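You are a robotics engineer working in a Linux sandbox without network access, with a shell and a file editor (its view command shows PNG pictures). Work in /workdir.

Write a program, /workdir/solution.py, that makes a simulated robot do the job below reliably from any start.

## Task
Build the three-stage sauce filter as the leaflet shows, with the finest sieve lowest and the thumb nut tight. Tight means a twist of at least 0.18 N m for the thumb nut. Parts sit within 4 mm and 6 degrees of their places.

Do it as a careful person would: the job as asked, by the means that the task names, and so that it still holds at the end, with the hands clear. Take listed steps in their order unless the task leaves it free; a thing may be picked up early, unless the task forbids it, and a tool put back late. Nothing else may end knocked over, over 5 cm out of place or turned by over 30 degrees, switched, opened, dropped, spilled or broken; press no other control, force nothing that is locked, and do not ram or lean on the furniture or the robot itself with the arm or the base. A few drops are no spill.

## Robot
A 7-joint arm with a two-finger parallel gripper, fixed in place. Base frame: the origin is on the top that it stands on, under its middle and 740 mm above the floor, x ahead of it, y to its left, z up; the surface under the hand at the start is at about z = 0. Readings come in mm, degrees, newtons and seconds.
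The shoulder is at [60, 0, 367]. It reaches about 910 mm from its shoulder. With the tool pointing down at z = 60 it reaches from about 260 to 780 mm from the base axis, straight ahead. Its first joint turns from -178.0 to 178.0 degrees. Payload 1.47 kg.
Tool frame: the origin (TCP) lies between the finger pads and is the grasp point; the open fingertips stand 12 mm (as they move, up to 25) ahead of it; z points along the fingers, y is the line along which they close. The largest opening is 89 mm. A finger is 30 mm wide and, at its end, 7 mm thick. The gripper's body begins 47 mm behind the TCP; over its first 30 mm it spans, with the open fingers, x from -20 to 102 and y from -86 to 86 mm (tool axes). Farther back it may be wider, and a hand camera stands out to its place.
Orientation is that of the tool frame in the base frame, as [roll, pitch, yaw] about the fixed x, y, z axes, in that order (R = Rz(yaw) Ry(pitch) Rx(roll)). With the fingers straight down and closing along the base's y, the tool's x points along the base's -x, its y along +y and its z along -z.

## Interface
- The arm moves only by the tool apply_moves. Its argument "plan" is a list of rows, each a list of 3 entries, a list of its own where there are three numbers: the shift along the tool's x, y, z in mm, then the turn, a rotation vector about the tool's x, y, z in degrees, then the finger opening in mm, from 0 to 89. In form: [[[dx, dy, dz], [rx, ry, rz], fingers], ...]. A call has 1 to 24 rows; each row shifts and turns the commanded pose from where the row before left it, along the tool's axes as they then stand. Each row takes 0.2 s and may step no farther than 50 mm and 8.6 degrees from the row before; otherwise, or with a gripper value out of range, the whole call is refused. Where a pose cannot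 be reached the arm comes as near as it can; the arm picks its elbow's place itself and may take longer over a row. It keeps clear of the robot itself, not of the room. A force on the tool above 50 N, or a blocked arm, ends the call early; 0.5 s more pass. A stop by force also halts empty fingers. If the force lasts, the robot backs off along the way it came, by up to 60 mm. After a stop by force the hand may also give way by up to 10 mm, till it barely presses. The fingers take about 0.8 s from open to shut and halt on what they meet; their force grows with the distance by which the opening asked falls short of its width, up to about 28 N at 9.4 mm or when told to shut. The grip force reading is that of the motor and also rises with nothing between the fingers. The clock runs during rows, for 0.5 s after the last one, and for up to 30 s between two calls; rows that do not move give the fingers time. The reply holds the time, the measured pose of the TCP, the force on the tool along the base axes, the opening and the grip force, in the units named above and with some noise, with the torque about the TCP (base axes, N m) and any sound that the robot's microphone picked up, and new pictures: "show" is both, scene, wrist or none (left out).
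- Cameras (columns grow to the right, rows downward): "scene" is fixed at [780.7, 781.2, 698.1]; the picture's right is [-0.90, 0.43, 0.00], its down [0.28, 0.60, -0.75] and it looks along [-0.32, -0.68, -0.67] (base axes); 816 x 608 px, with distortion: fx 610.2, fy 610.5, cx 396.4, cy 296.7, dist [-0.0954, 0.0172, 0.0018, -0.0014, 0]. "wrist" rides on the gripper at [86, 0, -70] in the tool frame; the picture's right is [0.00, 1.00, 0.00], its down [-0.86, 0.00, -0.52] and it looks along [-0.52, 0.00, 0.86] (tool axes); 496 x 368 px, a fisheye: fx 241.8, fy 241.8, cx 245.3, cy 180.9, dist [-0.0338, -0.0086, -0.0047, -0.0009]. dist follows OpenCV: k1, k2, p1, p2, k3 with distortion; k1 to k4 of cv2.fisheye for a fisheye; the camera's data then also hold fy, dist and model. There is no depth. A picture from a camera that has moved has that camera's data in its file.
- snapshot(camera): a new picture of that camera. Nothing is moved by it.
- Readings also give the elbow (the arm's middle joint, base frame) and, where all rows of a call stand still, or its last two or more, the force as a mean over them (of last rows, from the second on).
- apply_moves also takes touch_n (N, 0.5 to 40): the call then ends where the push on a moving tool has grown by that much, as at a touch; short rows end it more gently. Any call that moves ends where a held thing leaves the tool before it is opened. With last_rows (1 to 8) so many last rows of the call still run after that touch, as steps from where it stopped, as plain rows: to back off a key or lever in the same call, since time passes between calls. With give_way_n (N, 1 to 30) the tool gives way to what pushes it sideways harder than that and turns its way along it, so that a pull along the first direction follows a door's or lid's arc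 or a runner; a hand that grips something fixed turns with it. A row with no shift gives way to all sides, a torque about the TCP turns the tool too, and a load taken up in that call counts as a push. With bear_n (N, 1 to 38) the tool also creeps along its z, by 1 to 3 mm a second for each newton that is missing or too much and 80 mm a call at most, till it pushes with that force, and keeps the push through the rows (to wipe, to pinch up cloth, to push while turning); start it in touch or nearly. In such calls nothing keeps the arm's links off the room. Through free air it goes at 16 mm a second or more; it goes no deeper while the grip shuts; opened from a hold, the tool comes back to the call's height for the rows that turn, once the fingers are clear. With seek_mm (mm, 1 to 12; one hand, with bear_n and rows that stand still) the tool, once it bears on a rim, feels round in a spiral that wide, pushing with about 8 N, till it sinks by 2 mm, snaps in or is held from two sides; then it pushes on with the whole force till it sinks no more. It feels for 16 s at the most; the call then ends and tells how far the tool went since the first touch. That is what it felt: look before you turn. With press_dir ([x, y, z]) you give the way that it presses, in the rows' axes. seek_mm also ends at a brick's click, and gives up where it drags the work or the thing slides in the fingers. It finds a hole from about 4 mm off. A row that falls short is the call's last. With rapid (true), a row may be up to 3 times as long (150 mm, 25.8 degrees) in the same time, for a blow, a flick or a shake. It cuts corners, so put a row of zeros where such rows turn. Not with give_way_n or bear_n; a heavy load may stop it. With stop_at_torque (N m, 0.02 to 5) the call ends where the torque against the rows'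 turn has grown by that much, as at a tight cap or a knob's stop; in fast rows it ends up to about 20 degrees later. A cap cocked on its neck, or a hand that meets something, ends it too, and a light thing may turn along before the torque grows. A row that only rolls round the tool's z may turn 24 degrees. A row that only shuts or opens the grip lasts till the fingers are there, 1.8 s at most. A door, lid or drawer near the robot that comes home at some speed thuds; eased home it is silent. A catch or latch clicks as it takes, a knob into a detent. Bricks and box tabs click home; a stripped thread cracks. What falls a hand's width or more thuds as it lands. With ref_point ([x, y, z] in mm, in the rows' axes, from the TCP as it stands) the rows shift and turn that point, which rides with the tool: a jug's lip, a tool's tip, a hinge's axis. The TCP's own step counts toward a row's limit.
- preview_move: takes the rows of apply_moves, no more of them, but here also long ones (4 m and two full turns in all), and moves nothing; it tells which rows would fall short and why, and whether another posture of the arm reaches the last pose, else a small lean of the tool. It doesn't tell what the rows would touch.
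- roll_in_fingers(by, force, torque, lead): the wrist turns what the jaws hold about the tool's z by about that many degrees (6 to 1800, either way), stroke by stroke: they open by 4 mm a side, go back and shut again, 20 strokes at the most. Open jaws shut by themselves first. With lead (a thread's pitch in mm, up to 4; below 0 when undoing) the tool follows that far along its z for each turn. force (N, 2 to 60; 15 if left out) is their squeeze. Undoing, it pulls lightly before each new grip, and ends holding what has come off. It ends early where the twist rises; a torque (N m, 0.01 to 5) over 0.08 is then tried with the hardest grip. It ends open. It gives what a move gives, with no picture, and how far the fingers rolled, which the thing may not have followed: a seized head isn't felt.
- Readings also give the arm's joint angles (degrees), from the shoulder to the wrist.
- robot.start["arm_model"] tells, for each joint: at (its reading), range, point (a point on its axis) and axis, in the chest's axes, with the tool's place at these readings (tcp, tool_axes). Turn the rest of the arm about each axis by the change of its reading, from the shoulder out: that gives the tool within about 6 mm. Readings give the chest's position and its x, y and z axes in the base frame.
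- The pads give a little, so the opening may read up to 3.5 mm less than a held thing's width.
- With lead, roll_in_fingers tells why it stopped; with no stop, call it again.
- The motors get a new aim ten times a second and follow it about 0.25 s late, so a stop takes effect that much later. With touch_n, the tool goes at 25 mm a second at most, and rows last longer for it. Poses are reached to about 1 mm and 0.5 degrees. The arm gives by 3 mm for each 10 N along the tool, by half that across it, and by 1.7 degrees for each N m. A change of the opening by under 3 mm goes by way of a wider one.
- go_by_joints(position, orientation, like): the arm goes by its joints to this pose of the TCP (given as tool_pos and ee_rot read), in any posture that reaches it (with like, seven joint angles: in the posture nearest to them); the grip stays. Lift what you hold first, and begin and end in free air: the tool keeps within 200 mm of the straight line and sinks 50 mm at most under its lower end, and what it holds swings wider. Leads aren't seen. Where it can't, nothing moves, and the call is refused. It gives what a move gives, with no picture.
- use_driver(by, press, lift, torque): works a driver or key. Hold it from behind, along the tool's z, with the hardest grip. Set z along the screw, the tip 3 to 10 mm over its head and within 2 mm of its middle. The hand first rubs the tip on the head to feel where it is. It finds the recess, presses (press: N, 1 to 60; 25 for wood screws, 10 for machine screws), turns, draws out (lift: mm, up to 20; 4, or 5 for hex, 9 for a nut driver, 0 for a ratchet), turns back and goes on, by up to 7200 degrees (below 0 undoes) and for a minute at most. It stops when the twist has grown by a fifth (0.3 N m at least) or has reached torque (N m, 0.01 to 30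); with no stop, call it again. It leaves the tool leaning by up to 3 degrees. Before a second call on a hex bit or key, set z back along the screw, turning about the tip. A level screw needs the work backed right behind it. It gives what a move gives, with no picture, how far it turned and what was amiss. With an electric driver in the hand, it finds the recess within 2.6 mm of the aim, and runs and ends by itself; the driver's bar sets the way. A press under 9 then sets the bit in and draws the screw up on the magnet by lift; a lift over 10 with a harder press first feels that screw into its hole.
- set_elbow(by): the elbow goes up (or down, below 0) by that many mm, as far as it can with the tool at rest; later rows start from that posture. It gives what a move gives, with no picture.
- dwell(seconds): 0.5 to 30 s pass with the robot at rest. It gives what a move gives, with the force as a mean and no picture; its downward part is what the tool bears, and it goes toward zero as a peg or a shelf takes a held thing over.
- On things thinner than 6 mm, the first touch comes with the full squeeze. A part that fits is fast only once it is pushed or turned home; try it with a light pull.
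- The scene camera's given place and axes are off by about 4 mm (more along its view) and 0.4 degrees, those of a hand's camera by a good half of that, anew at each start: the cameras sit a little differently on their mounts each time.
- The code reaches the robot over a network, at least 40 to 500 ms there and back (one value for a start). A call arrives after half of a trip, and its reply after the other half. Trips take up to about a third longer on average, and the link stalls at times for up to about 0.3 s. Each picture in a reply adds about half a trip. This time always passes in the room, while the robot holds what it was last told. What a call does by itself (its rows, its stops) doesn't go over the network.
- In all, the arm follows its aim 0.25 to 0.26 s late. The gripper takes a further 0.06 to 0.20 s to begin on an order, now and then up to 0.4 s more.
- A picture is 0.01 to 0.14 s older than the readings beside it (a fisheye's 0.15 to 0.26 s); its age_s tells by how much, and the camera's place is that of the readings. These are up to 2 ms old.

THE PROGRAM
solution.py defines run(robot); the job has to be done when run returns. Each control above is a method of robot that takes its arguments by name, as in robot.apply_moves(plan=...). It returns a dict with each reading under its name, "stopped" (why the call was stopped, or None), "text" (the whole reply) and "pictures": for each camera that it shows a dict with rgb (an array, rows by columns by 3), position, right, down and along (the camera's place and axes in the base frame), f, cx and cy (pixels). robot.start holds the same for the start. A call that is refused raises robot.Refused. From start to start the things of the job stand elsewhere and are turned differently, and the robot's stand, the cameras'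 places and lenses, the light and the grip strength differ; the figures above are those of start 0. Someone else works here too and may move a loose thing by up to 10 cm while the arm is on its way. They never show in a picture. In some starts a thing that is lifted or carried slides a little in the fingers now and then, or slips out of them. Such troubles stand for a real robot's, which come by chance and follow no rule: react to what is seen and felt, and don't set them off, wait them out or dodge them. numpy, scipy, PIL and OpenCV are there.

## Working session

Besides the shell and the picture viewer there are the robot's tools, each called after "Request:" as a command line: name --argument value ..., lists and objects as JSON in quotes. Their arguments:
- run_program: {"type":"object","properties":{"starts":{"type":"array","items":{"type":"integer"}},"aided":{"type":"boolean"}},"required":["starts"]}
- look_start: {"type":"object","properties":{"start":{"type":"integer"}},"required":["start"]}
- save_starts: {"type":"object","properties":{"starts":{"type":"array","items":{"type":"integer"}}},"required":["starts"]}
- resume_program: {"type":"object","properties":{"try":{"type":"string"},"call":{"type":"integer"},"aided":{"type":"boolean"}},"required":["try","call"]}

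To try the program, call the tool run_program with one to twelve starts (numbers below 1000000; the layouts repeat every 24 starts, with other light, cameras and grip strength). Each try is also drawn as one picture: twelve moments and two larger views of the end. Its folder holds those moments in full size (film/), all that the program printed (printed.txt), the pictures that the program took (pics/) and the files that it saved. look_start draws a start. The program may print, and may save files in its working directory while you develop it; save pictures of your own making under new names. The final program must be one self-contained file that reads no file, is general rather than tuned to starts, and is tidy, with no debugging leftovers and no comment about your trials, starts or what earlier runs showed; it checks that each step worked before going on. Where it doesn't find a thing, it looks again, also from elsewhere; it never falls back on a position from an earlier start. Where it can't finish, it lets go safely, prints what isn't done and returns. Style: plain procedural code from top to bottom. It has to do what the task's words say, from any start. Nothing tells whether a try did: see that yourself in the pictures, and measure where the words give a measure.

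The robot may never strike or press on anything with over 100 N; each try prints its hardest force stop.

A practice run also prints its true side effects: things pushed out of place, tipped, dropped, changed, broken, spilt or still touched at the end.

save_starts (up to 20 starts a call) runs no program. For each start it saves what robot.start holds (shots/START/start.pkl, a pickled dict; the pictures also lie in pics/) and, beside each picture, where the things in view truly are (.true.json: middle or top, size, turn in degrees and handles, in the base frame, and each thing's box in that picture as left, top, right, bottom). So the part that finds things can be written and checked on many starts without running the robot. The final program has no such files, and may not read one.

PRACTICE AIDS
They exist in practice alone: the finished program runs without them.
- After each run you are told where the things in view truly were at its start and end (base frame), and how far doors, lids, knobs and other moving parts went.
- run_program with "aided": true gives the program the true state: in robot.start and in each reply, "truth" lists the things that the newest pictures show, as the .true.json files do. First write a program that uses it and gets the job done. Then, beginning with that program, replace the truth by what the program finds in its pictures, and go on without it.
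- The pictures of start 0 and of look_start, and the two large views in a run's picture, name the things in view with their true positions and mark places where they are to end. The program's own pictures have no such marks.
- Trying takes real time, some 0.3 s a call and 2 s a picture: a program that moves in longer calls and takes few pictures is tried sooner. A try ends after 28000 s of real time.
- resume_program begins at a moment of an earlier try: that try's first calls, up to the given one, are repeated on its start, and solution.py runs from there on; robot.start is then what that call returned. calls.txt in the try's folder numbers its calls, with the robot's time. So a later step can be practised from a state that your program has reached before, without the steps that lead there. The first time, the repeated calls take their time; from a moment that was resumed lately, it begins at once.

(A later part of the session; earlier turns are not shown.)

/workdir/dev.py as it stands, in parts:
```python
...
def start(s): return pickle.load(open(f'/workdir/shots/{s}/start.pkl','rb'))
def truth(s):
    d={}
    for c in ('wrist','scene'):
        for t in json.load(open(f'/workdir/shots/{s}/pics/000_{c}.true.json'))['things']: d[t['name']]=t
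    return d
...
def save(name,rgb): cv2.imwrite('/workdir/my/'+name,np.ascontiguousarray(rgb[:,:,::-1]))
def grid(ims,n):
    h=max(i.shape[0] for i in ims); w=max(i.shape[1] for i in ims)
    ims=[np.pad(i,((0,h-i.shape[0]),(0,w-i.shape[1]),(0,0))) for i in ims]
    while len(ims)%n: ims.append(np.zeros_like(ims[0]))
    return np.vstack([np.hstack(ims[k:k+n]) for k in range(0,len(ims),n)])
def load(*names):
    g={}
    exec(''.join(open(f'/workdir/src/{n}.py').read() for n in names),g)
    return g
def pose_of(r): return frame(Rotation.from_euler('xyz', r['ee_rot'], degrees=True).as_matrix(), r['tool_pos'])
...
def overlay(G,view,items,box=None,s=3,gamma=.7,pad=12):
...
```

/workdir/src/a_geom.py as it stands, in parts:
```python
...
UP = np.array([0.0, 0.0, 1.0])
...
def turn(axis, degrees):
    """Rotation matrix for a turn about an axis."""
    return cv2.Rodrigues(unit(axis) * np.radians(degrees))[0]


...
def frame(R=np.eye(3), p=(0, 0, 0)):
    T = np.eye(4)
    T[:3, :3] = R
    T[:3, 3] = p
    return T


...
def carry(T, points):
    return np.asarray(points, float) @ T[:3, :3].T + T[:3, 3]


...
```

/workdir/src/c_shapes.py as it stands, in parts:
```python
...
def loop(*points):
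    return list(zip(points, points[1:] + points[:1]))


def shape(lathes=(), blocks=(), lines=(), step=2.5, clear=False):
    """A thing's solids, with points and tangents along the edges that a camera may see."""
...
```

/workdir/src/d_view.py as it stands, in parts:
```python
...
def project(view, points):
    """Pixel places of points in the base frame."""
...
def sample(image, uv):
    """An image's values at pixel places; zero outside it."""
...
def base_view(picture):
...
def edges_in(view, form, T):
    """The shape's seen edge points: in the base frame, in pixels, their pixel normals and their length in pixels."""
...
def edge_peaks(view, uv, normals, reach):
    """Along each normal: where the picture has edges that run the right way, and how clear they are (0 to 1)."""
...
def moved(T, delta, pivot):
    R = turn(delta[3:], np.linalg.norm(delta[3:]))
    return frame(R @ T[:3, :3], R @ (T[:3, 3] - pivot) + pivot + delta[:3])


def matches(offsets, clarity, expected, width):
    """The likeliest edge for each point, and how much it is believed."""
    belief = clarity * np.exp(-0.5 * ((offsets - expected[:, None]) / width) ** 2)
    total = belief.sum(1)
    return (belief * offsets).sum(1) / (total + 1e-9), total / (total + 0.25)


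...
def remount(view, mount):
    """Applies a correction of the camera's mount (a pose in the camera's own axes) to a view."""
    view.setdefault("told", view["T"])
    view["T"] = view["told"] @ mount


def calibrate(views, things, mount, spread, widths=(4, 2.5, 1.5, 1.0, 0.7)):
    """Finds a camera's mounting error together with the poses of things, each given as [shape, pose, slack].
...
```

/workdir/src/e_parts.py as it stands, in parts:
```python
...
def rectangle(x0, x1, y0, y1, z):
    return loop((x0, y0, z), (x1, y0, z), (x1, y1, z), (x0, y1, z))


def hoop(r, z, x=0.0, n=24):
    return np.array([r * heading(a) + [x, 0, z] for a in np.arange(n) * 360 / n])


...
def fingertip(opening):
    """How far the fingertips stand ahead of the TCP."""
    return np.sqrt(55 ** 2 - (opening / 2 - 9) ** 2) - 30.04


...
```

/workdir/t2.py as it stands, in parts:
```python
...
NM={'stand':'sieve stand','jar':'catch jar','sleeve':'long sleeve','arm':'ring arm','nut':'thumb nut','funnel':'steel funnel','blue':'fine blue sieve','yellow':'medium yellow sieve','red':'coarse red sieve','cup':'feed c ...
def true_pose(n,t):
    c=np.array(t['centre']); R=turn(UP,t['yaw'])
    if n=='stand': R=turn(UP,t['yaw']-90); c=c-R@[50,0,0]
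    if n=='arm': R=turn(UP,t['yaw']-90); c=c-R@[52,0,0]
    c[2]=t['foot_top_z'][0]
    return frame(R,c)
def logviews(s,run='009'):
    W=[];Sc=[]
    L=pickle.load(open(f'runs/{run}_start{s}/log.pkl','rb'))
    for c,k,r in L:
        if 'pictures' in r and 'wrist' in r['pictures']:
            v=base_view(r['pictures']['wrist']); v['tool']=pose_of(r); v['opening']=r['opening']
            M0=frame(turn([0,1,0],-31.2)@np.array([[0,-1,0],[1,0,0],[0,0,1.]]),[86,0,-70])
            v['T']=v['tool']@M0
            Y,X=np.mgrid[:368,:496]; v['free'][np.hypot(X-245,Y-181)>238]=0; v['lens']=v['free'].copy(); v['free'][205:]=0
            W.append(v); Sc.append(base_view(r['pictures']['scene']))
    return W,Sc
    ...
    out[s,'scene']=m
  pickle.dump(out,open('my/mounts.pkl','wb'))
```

View /workdir/my/a.png

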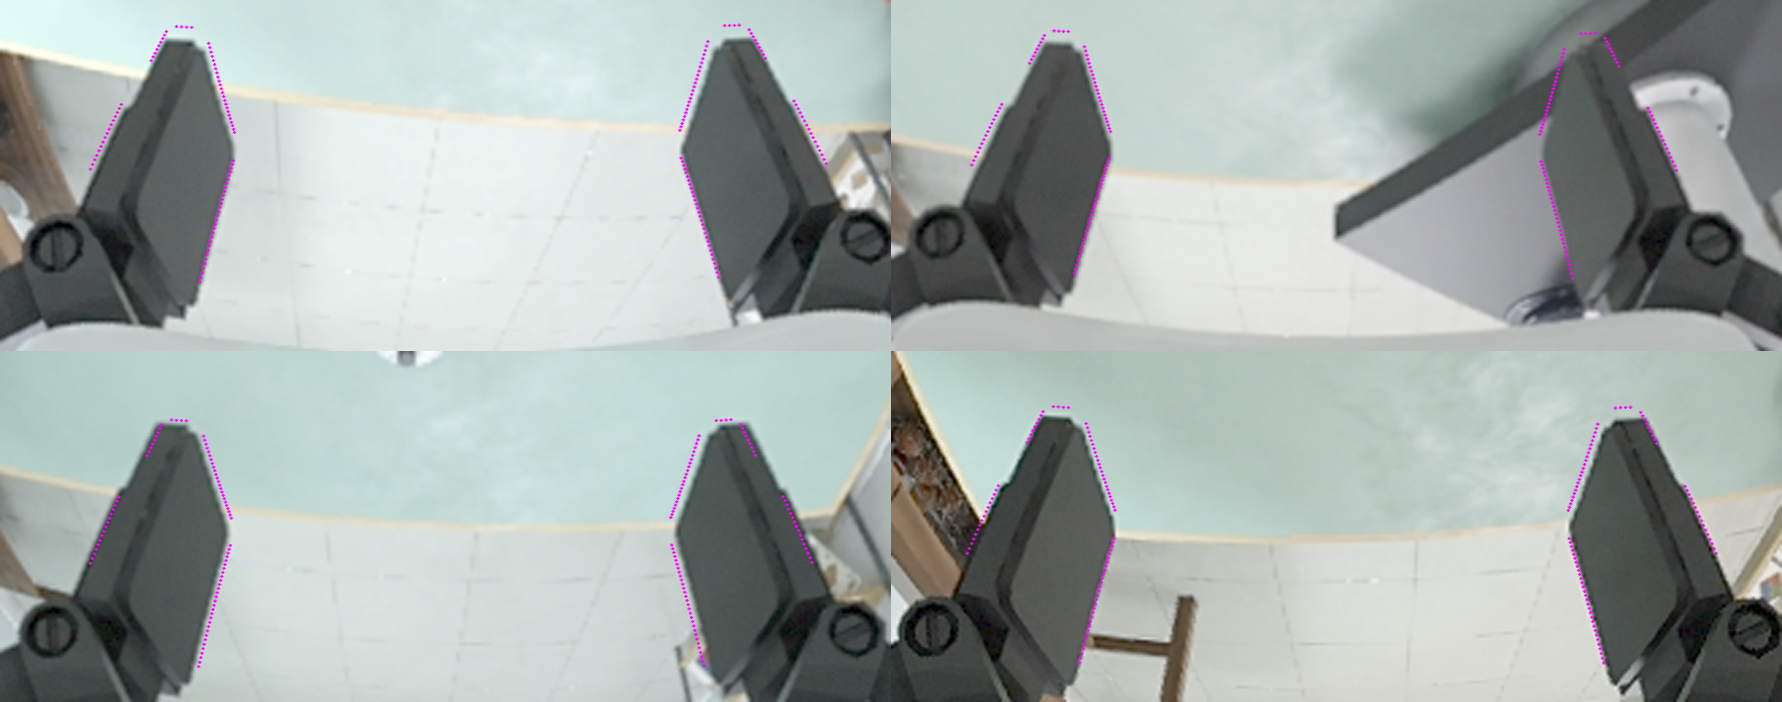

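```bash
cd /workdir; cat > t4.py <<'E'
from t2 import *
from scipy.optimize import least_squares
M=pickle.load(open('my/mounts.pkl','rb'))
def flines(g,p=(0,0,0,0,0)):
    h,t=g/2,fingertip(g); L=[]
    for s in (-1,1):
        L+=[((15,s*(h+2.5),t+p[0]),(15,s*(h+6),t+p[0])),((12,s*h,t+p[1]),(-12,s*h,t+p[1])),((-15+p[2],s*h,t-5),(-15+p[2],s*h,t-34)),((15,s*(h+7+p[3]),t-2),(15,s*(h+7+p[3]),t-10)),((9,s*(h+13+p[4]),t-15),(9,s*(h+13+p[4]),t-28))]
    return L
def measure(v,f,T,reach,w):
    pts,uv,n,l=edges_in(v,f,T)
    if not len(pts): return None
    o,c=edge_peaks(v,uv,n,reach); t,b=matches(o,c,np.zeros(len(o)),w)
    return pts,uv+n*t[:,None],n,np.sqrt(b*np.minimum(l,3)/6)
P0=np.array([-1.6,-1.8,0,0.3,0])
for s in (0,1,4,6,8,10,11,13,14,16,19):
    W,_=logviews(s); tr=truth(s)
    th=[[FORM[n],true_pose(n,tr[NM[n]]),[.4,.4,.1,.05,.05,1]] for n in NM if NM[n] in tr and tr[NM[n]]['tilt']==0 and n not in('jar',)]
    m=calibrate(W,th,M[s].copy(),[9,9,9,1,1,1],widths=(1,.7))
    obs=[(v,measure(v,f,T,3,.7),0) for v in W for f,T,_ in th]
    hv=[dict(v,free=v['lens']) for v in W[1:]]
    mh=calibrate(hv,[[lambda g:shape(lines=flines(88.85,P0),step=1),None,[1e-3]*6]],m.copy(),[9,9,9,1,1,1],widths=(3,2,1.5,1,.7))
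    obs+=[(v,measure(v,shape(lines=flines(88.85,P0),step=1),v['tool'],3,.7),1) for v in hv]
    obs=[o for o in obs if o[1] is not None]
    def res(x,mode):
        r=[]
        for v,(pts,uv,n,w),hand in obs:
            u=dict(v,T=v['told']@moved(np.eye(4),x[:6],np.zeros(3)))
            if mode in(2,3): u['f']=v['f']*(1+x[9]/100)
            r.append(((project(u,pts+(x[6:9] if mode in(1,3) and not hand else 0))-uv)*n).sum(1)*w)
        return np.concatenate(r+[x[6:]*1e-2])
    for mode in (0,1,2,3):
        o=least_squares(res,np.zeros(10),args=(mode,))
        print(s,mode,'cost %.1f'%o.cost,o.x,'rep off',base_view(start(s)['pictures']['wrist'])['T'][:3,3]-carry(pose_of(start(s)),[86,0,-70]) if mode==1 else '')
E
python3 t4.py
```

```text
0 0 cost 135.7 [-2.85  4.14 -0.21  0.11  0.27  0.05  0.    0.    0.    0.  ] rep off 
0 1 cost 130.3 [-2.87  4.02  0.17  0.15  0.27  0.04  0.11 -0.02 -0.79  0.  ] rep off [ 0.8  1.4 -1.3]
0 2 cost 133.0 [-2.86  3.97  0.27  0.08  0.28  0.04 -0.    0.    0.   -0.15] rep off 
0 3 cost 129.9 [-2.86  4.08 -0.01  0.19  0.28  0.04  0.1  -0.03 -1.18  0.12] rep off 
1 0 cost 152.5 [ 1.86  2.57 -5.12  0.09  0.27 -0.13  0.    0.    0.    0.  ] rep off 
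1 1 cost 148.9 [ 1.92  2.51 -4.91  0.13  0.23 -0.12  0.25  0.02 -0.48  0.  ] rep off [-0.3  0.8 -0.6]
1 2 cost 151.7 [ 1.86  2.46 -4.82  0.07  0.26 -0.13  0.    0.    0.   -0.09] rep off 
1 3 cost 148.9 [ 1.92  2.51 -4.9   0.13  0.23 -0.12  0.26  0.02 -0.47 -0.  ] rep off 
4 0 cost 147.3 [-2.66  3.23 -0.18  0.01  0.11  0.23  0.    0.    0.    0.  ] rep off 
4 1 cost 145.1 [-2.65  3.17  0.07  0.03  0.1   0.22  0.03  0.03 -0.53  0.  ] rep off [ 0.9  1.6 -0.9]
4 2 cost 144.9 [-2.64  3.09  0.29 -0.02  0.1   0.23  0.    0.    0.   -0.15] rep off 
4 3 cost 144.7 [-2.64  3.11  0.25 -0.    0.1   0.22  0.03  0.03 -0.16 -0.11] rep off 
6 0 cost 133.0 [ 0.64 -0.57  0.56 -0.16  0.3  -0.12  0.    0.    0.    0.  ] rep off 
6 1 cost 128.0 [ 0.65 -0.75  0.9  -0.22  0.29 -0.12 -0.25  0.36 -0.45  0.  ] rep off [ 1.2  1.1 -0.9]
6 2 cost 129.6 [ 0.63 -0.74  1.08 -0.2   0.3  -0.13  0.    0.    0.   -0.16] rep off 
6 3 cost 127.4 [ 0.64 -0.81  1.1  -0.26  0.29 -0.12 -0.25  0.32 -0.01 -0.13] rep off 
8 0 cost 160.1 [ 1.26  0.47 -1.95 -0.09  0.2  -0.04  0.    0.    0.    0.  ] rep off 
8 1 cost 155.7 [ 1.37  0.4  -1.67 -0.06  0.14 -0.04  0.17  0.22 -0.76  0.  ] rep off [-0.78 -0.85 -0.85]
8 2 cost 157.0 [ 1.32  0.29 -1.4  -0.13  0.18 -0.04  0.    0.    0.   -0.19] rep off 
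8 3 cost 154.9 [ 1.41  0.31 -1.37 -0.12  0.13 -0.04  0.19  0.22 -0.18 -0.19] rep off 
10 0 cost 142.2 [-0.82  0.16 -1.71  0.14 -0.04  0.06  0.    0.    0.    0.  ] rep off 
10 1 cost 123.3 [-0.79 -0.11 -0.96  0.2  -0.05  0.06  0.04  0.02 -1.66  0.  ] rep off [ 1.7 -1.2 -1. ]
10 2 cost 129.9 [-0.77 -0.2  -0.64  0.07 -0.06  0.06  0.    0.    0.   -0.34] rep off 
10 3 cost 123.3 [-0.8  -0.08 -1.03  0.22 -0.05  0.06  0.03  0.02 -1.81  0.05] rep off 
11 0 cost 137.7 [-0.74  2.85  0.93 -0.05  0.06 -0.23  0.    0.    0.    0.  ] rep off 
11 1 cost 135.1 [-0.66  2.83  1.07 -0.03  0.01 -0.23  0.25  0.15 -0.39  0.  ] rep off [ 0.6 -1.4 -0.9]
11 2 cost 136.2 [-0.71  2.72  1.29 -0.08  0.05 -0.23  0.    0.    0.   -0.12] rep off 
11 3 cost 134.1 [-0.63  2.74  1.35 -0.09  0.   -0.23  0.25  0.14  0.2  -0.18] rep off 
13 0 cost 149.0 [-0.91 -1.64  0.98  0.16 -0.02 -0.    0.    0.    0.    0.  ] rep off 
13 1 cost 143.0 [-0.88 -1.81  1.36  0.15 -0.04 -0.01 -0.22 -0.12 -0.74  0.  ] rep off [-0.3  1.6 -1.3]
13 2 cost 142.3 [-0.84 -1.91  1.75  0.1  -0.04  0.    0.    0.    0.   -0.26] rep off 
13 3 cost 140.7 [-0.83 -1.96  1.82  0.06 -0.05 -0.01 -0.22 -0.09  0.16 -0.29] rep off 
14 0 cost 126.2 [ 0.78 -1.6  -2.77 -0.02  0.24  0.28  0.    0.    0.    0.  ] rep off 
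14 1 cost 120.4 [ 0.75 -1.73 -2.53  0.01  0.24  0.25  0.31 -0.05 -0.52  0.  ] rep off [ 0.8 -1.2 -0.8]
14 2 cost 123.9 [ 0.78 -1.77 -2.29 -0.05  0.25  0.27  0.    0.    0.   -0.15] rep off 
14 3 cost 120.2 [ 0.75 -1.77 -2.41 -0.01  0.24  0.25  0.32 -0.05 -0.25 -0.08] rep off 
16 0 cost 131.9 [-0.68  1.13 -3.33 -0.16 -0.31  0.15  0.    0.    0.    0.  ] rep off 
16 1 cost 123.9 [-0.63  1.   -2.91 -0.1  -0.33  0.14  0.12 -0.12 -1.02  0.  ] rep off [ 1.1  1.6 -1.1]
16 2 cost 126.1 [-0.6   0.89 -2.56 -0.21 -0.34  0.15  0.    0.    0.   -0.26] rep off 
16 3 cost 123.7 [-0.6   0.95 -2.75 -0.13 -0.34  0.14  0.15 -0.11 -0.69 -0.1 ] rep off 
19 0 cost 112.6 [-0.6  -0.26  3.52  0.08 -0.1  -0.06  0.    0.    0.    0.  ] rep off 
19 1 cost 110.6 [-0.6  -0.32  3.71  0.11 -0.11 -0.07  0.17 -0.   -0.43  0.  ] rep off [ 1.3 -0.6 -0.5]
19 2 cost 110.5 [-0.61 -0.41  3.91  0.05 -0.1  -0.06  0.    0.    0.   -0.12] rep off 
19 3 cost 110.1 [-0.6  -0.38  3.88  0.08 -0.11 -0.07  0.15 -0.01 -0.05 -0.11] rep off 
```

```bash
cd /workdir; cat > t5.py <<'E'
from t2 import *
M=pickle.load(open('my/mounts.pkl','rb'))
SK={'blue':hoop(27.5,21),'yellow':hoop(27.5,21),'red':hoop(27.5,21),'nut':hoop(9,17),'sleeve':np.vstack([hoop(8,z,n=6) for z in (15,40,70)]),'lid':hoop(4,20,n=8),'plate':hoop(2,24,n=6),'arm':np.vstack([hoop(28,4,83),hoop(8,12,n=8)]),'stand':np.vstack([hoop(42,12,70),hoop(20,12,70)]),'cup':hoop(27.5,39),'funnel':hoop(27.5,48),'jar':hoop(15,30)}
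D={k:[] for k in list(SK)+['wood','holder']}
for s in (0,1,4,6,8,10,11,13,14,16,19):
    W,Sc=logviews(s); tr=truth(s)
    for v in W: remount(v,M[s])
    c=np.array(tr['sieve stand']['centre'])*[1,1,0]
    g=np.stack(np.meshgrid(np.arange(-300,300,10.),np.arange(-300,300,10.),[0]),-1).reshape(-1,3)+c
    refs=[]
    for v in W[1:]:
        uv=project(v,g); ok=sample(v['free'],uv)>.99; refs.append(sample(v['rgb'],uv)[ok])
    ref=np.median(np.vstack(refs),0); print(s,'table',ref,[np.median(r,0) for r in refs])
    for v in W[1:]:
        def add(n,p):
            uv=project(v,p); ok=sample(v['free'],uv)>.99
            if ok.mean()>.8:
                c=(sample(v['rgb'],uv)[ok]+4.)/(ref+4); D[n].append(np.stack([np.log(c[:,0]/c[:,1]),np.log(c[:,2]/c[:,1]),c.mean(1)],1))
        for n in SK:
            if NM[n] in tr and tr[NM[n]]['tilt']==0: add(n,carry(true_pose(n,tr[NM[n]]),SK[n]))
        add('wood',hoop(80,10)+np.array(tr['sieve board']['centre'])*[1,1,0])
        t=tr['funnel board']; add('holder',carry(frame(turn(UP,t['yaw']),np.array(t['centre'])*[1,1,0]),hoop(24,40)+[88,-52,0]))
        if tr['steel funnel']['foot_top_z'][0]==12 and v is W[1]: print('   holder at',turn(UP,-t['yaw'])@(np.array(tr['steel funnel']['centre'])-t['centre']))
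for n,d in D.items():
    d=np.vstack(d); print(n.ljust(7),len(d),*[np.percentile(d[:,k],[3,15,50,85,97]) for k in range(3)])
E
python3 t5.py
```

```text
0 table [151. 175. 156.] [array([146., 167., 147.]), array([145., 171., 153.]), array([158., 186., 173.])]
   holder at [ 85.11 -54.38  15.  ]
1 table [127. 137. 121.] [array([145., 167., 152.]), array([114., 130., 113.]), array([116., 132., 115.])]Traceback (most recent call last):
  File "/workdir/t5.py", line 22, in <module>
    t=tr['funnel board']; add('holder',carry(frame(turn(UP,t['yaw']),np.array(t['centre'])*[1,1,0]),hoop(24,40)+[88,-52,0]))
      ~~^^^^^^^^^^^^^^^^
KeyError: 'funnel board'
```

```bash
cd /workdir; python3 - <<'E'
s=open('t5.py').read()
s=s.replace("        add('wood',","        if 'sieve board' in tr: add('wood',").replace("        t=tr['funnel board']; add","        if 'funnel board' not in tr or 'steel funnel' not in tr: continue\n        t=tr['funnel board']; add")
s=s.replace("hoop(24,40)+[88,-52,0]","hoop(24,40)+[85,-54,0]")
open('t5.py','w').write(s)
E
python3 t5.py; python3 - <<'E'
from dev import *
for s in range(24):
    tr=truth(s); print(s,len(tr),[n for n in ['sieve stand','catch jar','long sleeve','ring arm','steel funnel','fine blue sieve','medium yellow sieve','coarse red sieve','feed cup','splash plate','feed cup lid','thumb nut','funnel board','sieve board','filter leaflet'] if n not in tr])
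E
ls runs/009_start1 runs/009_start1/pics
```

```text
0 table [151. 175. 156.] [array([146., 167., 147.]), array([145., 171., 153.]), array([158., 186., 173.])]
   holder at [ 85.11 -54.38  15.  ]
1 table [127. 137. 121.] [array([145., 167., 152.]), array([114., 130., 113.]), array([116., 132., 115.])]
4 table [117. 135. 114.] [array([119., 138., 118.]), array([115., 134., 113.]), array([116., 132., 110.])]
   holder at [ 86.13 -55.04  15.  ]
6 table [136. 156. 132.] [array([147., 178., 157.]), array([131., 149., 126.]), array([127., 148., 125.])]
8 table [146. 157. 119.] [array([137., 154., 121.]), array([149., 160., 119.]), array([150., 159., 117.])]
10 table [158. 172. 142.] [array([165., 179., 150.]), array([156., 174., 145.]), array([153., 167., 134.])]
11 table [130. 152. 134.] [array([128., 154., 138.]), array([123., 145., 126.]), array([140., 157., 136.])]
13 table [132. 160. 144.] [array([133., 161., 144.]), array([127., 158., 140.]), array([135., 164., 148.])]
   holder at [ 86.38 -54.09  15.  ]
14 table [117. 137. 120.] [array([105., 127., 112.]), array([116., 134., 117.]), array([125., 153., 140.])]
   holder at [ 85.56 -54.45  15.  ]
16 table [147. 161. 129.] [array([165., 184., 154.]), array([144., 160., 131.]), array([131., 146., 116.])]
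19 table [103. 117. 101.] [array([103., 117., 100.]), array([ 97., 111.,  97.]), array([108. , 123.5, 108. ])]
blue    693 [-0.82 -0.57 -0.32 -0.13 -0.02] [0.34 0.45 0.58 0.75 0.89] [0.21 0.32 0.48 0.66 0.83]
yellow  669 [0.22 0.26 0.32 0.4  0.45] [-1.72 -1.25 -0.78 -0.52 -0.4 ] [0.38 0.49 0.69 0.94 1.08]
red     648 [0.56 0.74 0.99 1.33 1.6 ] [-0.31 -0.21 -0.08  0.04  0.09] [0.22 0.29 0.45 0.64 0.76]
nut     432 [-0.01  0.02  0.05  0.1   0.11] [0.12 0.14 0.16 0.18 0.19] [0.35 0.39 0.45 0.54 0.64]
sleeve  305 [-0.05 -0.    0.07  0.14  0.22] [-0.11 -0.03  0.06  0.16  0.26] [0.05 0.17 0.21 0.31 0.41]
lid     200 [-0.    0.02  0.06  0.09  0.12] [0.11 0.13 0.16 0.18 0.19] [0.22 0.29 0.34 0.67 0.82]
plate   168 [-0.02  0.02  0.06  0.1   0.17] [-0.15  0.01  0.13  0.17  0.21] [0.15 0.18 0.27 0.48 0.61]
arm     474 [-0.31 -0.27 -0.22 -0.1   0.03] [-0.12  0.03  0.07  0.09  0.11] [0.13 0.36 0.5  0.55 0.6 ]
stand   1584 [-0.34 -0.23 -0.13 -0.04  0.02] [0.04 0.08 0.11 0.13 0.15] [0.24 0.39 0.56 0.67 0.74]
cup     504 [-0.06  0.01  0.1   0.16  0.2 ] [-0.08 -0.03  0.06  0.11  0.14] [0.57 0.68 0.83 1.05 1.28]
funnel  720 [-0.01  0.03  0.08  0.13  0.17] [-0.03  0.03  0.11  0.14  0.17] [0.59 0.72 0.97 1.21 1.43]
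jar     600 [-0.17 -0.12 -0.02  0.02  0.09] [-0.08 -0.03  0.    0.06  0.08] [0.7  0.77 0.86 0.97 1.05]
wood    573 [-0.04  0.14  0.2   0.24  0.99] [-0.69 -0.15 -0.1   0.08  0.37] [0.26 0.62 1.06 1.31 1.48]
holder  408 [0.03 0.07 0.2  0.44 0.72] [-0.84 -0.31 -0.09  0.14  0.17] [0.18 0.45 0.74 1.01 1.39]
0 14 ['filter leaflet']
1 14 ['funnel board']
2 14 ['filter leaflet']
3 15 []
4 15 []
5 14 ['filter leaflet']
6 13 ['funnel board', 'filter leaflet']
7 13 ['sieve board', 'filter leaflet']
8 14 ['funnel board']
9 14 ['filter leaflet']
10 14 ['sieve board']
11 14 ['funnel board']
12 12 ['funnel board', 'sieve board', 'filter leaflet']
13 14 ['filter leaflet']
14 13 ['sieve board', 'filter leaflet']
15 14 ['funnel board']
16 14 ['funnel board']
17 14 ['sieve board']
18 15 []
19 13 ['sieve board', 'filter leaflet']
20 14 ['filter leaflet']
21 13 ['sieve board', 'filter leaflet']
22 14 ['funnel board']
23 12 ['funnel board', 'sieve board', 'filter leaflet']
runs/009_start1:
calls.txt
film
film.png
log.pkl
pics
printed.txt
solution.py

runs/009_start1/pics:
000_scene.json
000_scene.png
000_wrist.json
000_wrist.png
002_scene.json
002_scene.png
002_wrist.json
002_wrist.png
004_scene.json
004_scene.png
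004_wrist.json
004_wrist.png
006_scene.json
006_scene.png
006_wrist.json
006_wrist.png
```

```bash
cd /workdir; cat > t6.py <<'E'
from t2 import *
ims=[]
for s in (1,4,10,16):
    W,Sc=logviews(s)
    ims+=[v['rgb'] for v in W]
save('a.png',grid(ims,4))
E
python3 t6.py; python3 - <<'E'
from dev import *
for s in range(24):
    tr=truth(s); c=start(s)['pictures']['scene']; aim=c['position']+c['along']*c['position'][2]/-c['along'][2]
    t=tr['sieve stand']; st=np.array(t['centre'])*[1,1,0]
    R=turn(UP,-t['yaw'])
    P=np.array([R@(np.array(v['centre'])*[1,1,0]-st) for n,v in tr.items() if 'board' not in n and 'leaf' not in n])
    l=tr.get('filter leaflet')
    print(s,'aim-stand',(R@(aim-st))[:2].round(),'ext',P.min(0)[:2].round(),P.max(0)[:2].round(),'leaf',((R@(np.array(l['centre'])-st))[:2].round(),l['yaw']-t['yaw']) if l else '', 'robot',(R@([60,0,0]-st))[:2].round())
E
```

```text
0 aim-stand [107.  26.] ext [-317. -160.] [365. 111.] leaf  robot [ 427. -201.]
1 aim-stand [100.  43.] ext [-298.  -69.] [339. 124.] leaf (array([ -9., 286.]), 5.0) robot [ 452. -184.]
2 aim-stand [ 12. -62.] ext [-341. -175.] [336. 140.] leaf  robot [ 378. -255.]
3 aim-stand [70. 42.] ext [-324. -161.] [345. 127.] leaf (array([ 37., 274.]), 5.0) robot [ 360. -201.]
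4 aim-stand [-97. -12.] ext [-347. -118.] [358. 109.] leaf (array([  3., 235.]), 3.0) robot [-349. -206.]
5 aim-stand [-104.    4.] ext [-353. -211.] [343. 101.] leaf  robot [-442. -147.]
6 aim-stand [127.  10.] ext [-311.  -94.] [377. 168.] leaf  robot [ 494. -151.]
7 aim-stand [-98.  25.] ext [-415. -134.] [316. 136.] leaf  robot [-373.  198.]
8 aim-stand [58. 62.] ext [-332.  -62.] [340. 162.] leaf (array([ 48., 259.]), 0.0) robot [ 461. -156.]
9 aim-stand [44. 17.] ext [-326. -105.] [356. 123.] leaf  robot [ 443. -166.]
10 aim-stand [-27. -14.] ext [-354.  -68.] [332.  98.] leaf (array([ 30., 277.]), 1.0) robot [-403. -195.]
11 aim-stand [169.  51.] ext [-334. -151.] [311.  95.] leaf (array([ 32., 271.]), 4.0) robot [ 463. -145.]
12 aim-stand [ 83. -34.] ext [-342. -180.] [374. 128.] leaf  robot [ 342. -325.]
13 aim-stand [135.  89.] ext [-336.  -92.] [387. 181.] leaf  robot [411. 203.]
14 aim-stand [50. 30.] ext [-305. -211.] [320. 152.] leaf  robot [ 356. -293.]
15 aim-stand [ 97. -11.] ext [-315.  -74.] [354. 121.] leaf (array([ 32., 252.]), -2.0) robot [ 433. -191.]
16 aim-stand [20. 58.] ext [-360.  -77.] [334. 135.] leaf (array([-23., 254.]), 2.0) robot [ 296. -189.]
17 aim-stand [-24.  22.] ext [-322. -135.] [351.  95.] leaf (array([-17., 264.]), -1.0) robot [-396. -182.]
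18 aim-stand [ 4. 19.] ext [-344.  -63.] [392. 114.] leaf (array([-13., 292.]), 5.0) robot [ 379. -164.]
19 aim-stand [ 90. -36.] ext [-346. -103.] [350. 102.] leaf  robot [ 354. -214.]
20 aim-stand [70. 58.] ext [-341.  -86.] [365. 152.] leaf  robot [ 460. -107.]
21 aim-stand [108.  71.] ext [-326. -164.] [337. 105.] leaf  robot [ 311. -201.]
22 aim-stand [102. -29.] ext [-333.  -98.] [356. 102.] leaf (array([ 56., 240.]), -8.0) robot [ 405. -231.]
23 aim-stand [  82. -108.] ext [-313. -143.] [389. 102.] leaf  robot [395. 236.]
```

View /workdir/my/a.png

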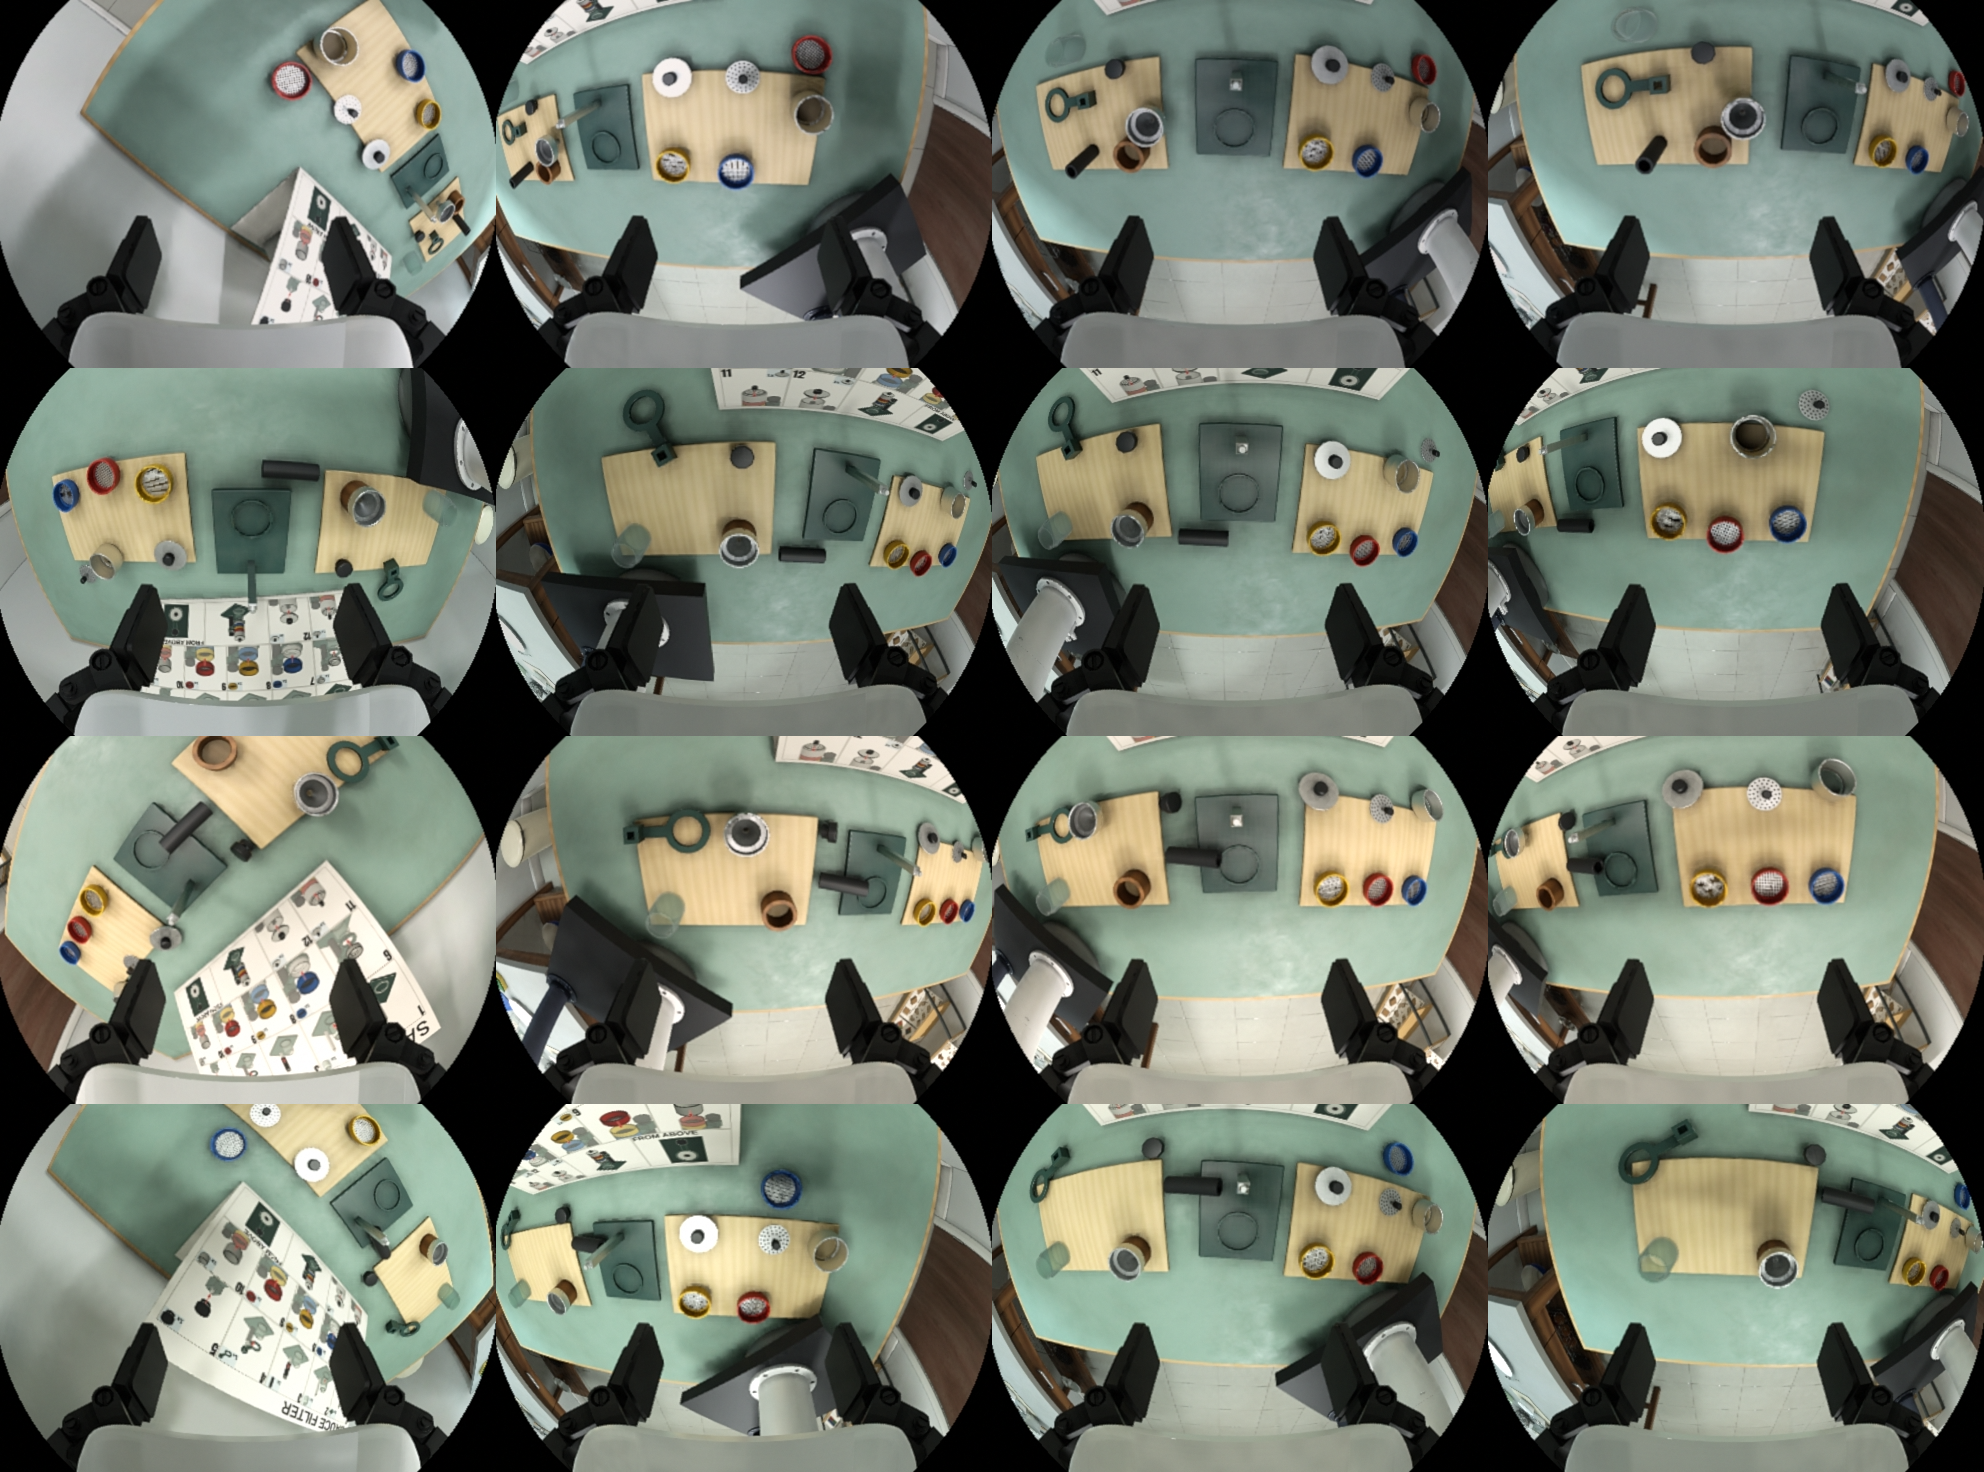

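```bash
cd /workdir; cat > t6.py <<'E'
from t2 import *
M=pickle.load(open('my/mounts.pkl','rb'))
ims=[]
for s in (1,4,10,16,11,8):
    W,Sc=logviews(s); t=truth(s)['filter leaflet']; v=Sc[2]; remount(v,M[s,'scene'])
    T=frame(turn(UP,t['yaw']),np.array(t['centre'])*[1,1,0])
    f=shape(lines=loop((-210,-96.5,2),(210,-96.5,2),(210,89,265),(-210,89,265))+rectangle(-210,210,-96.5,96.5,0),step=6)
    ims.append(overlay(G,v,[(f,T)],s=600))
save('a.png',grid(ims,3))
E
python3 t6.py
```

```text
(no output)
```

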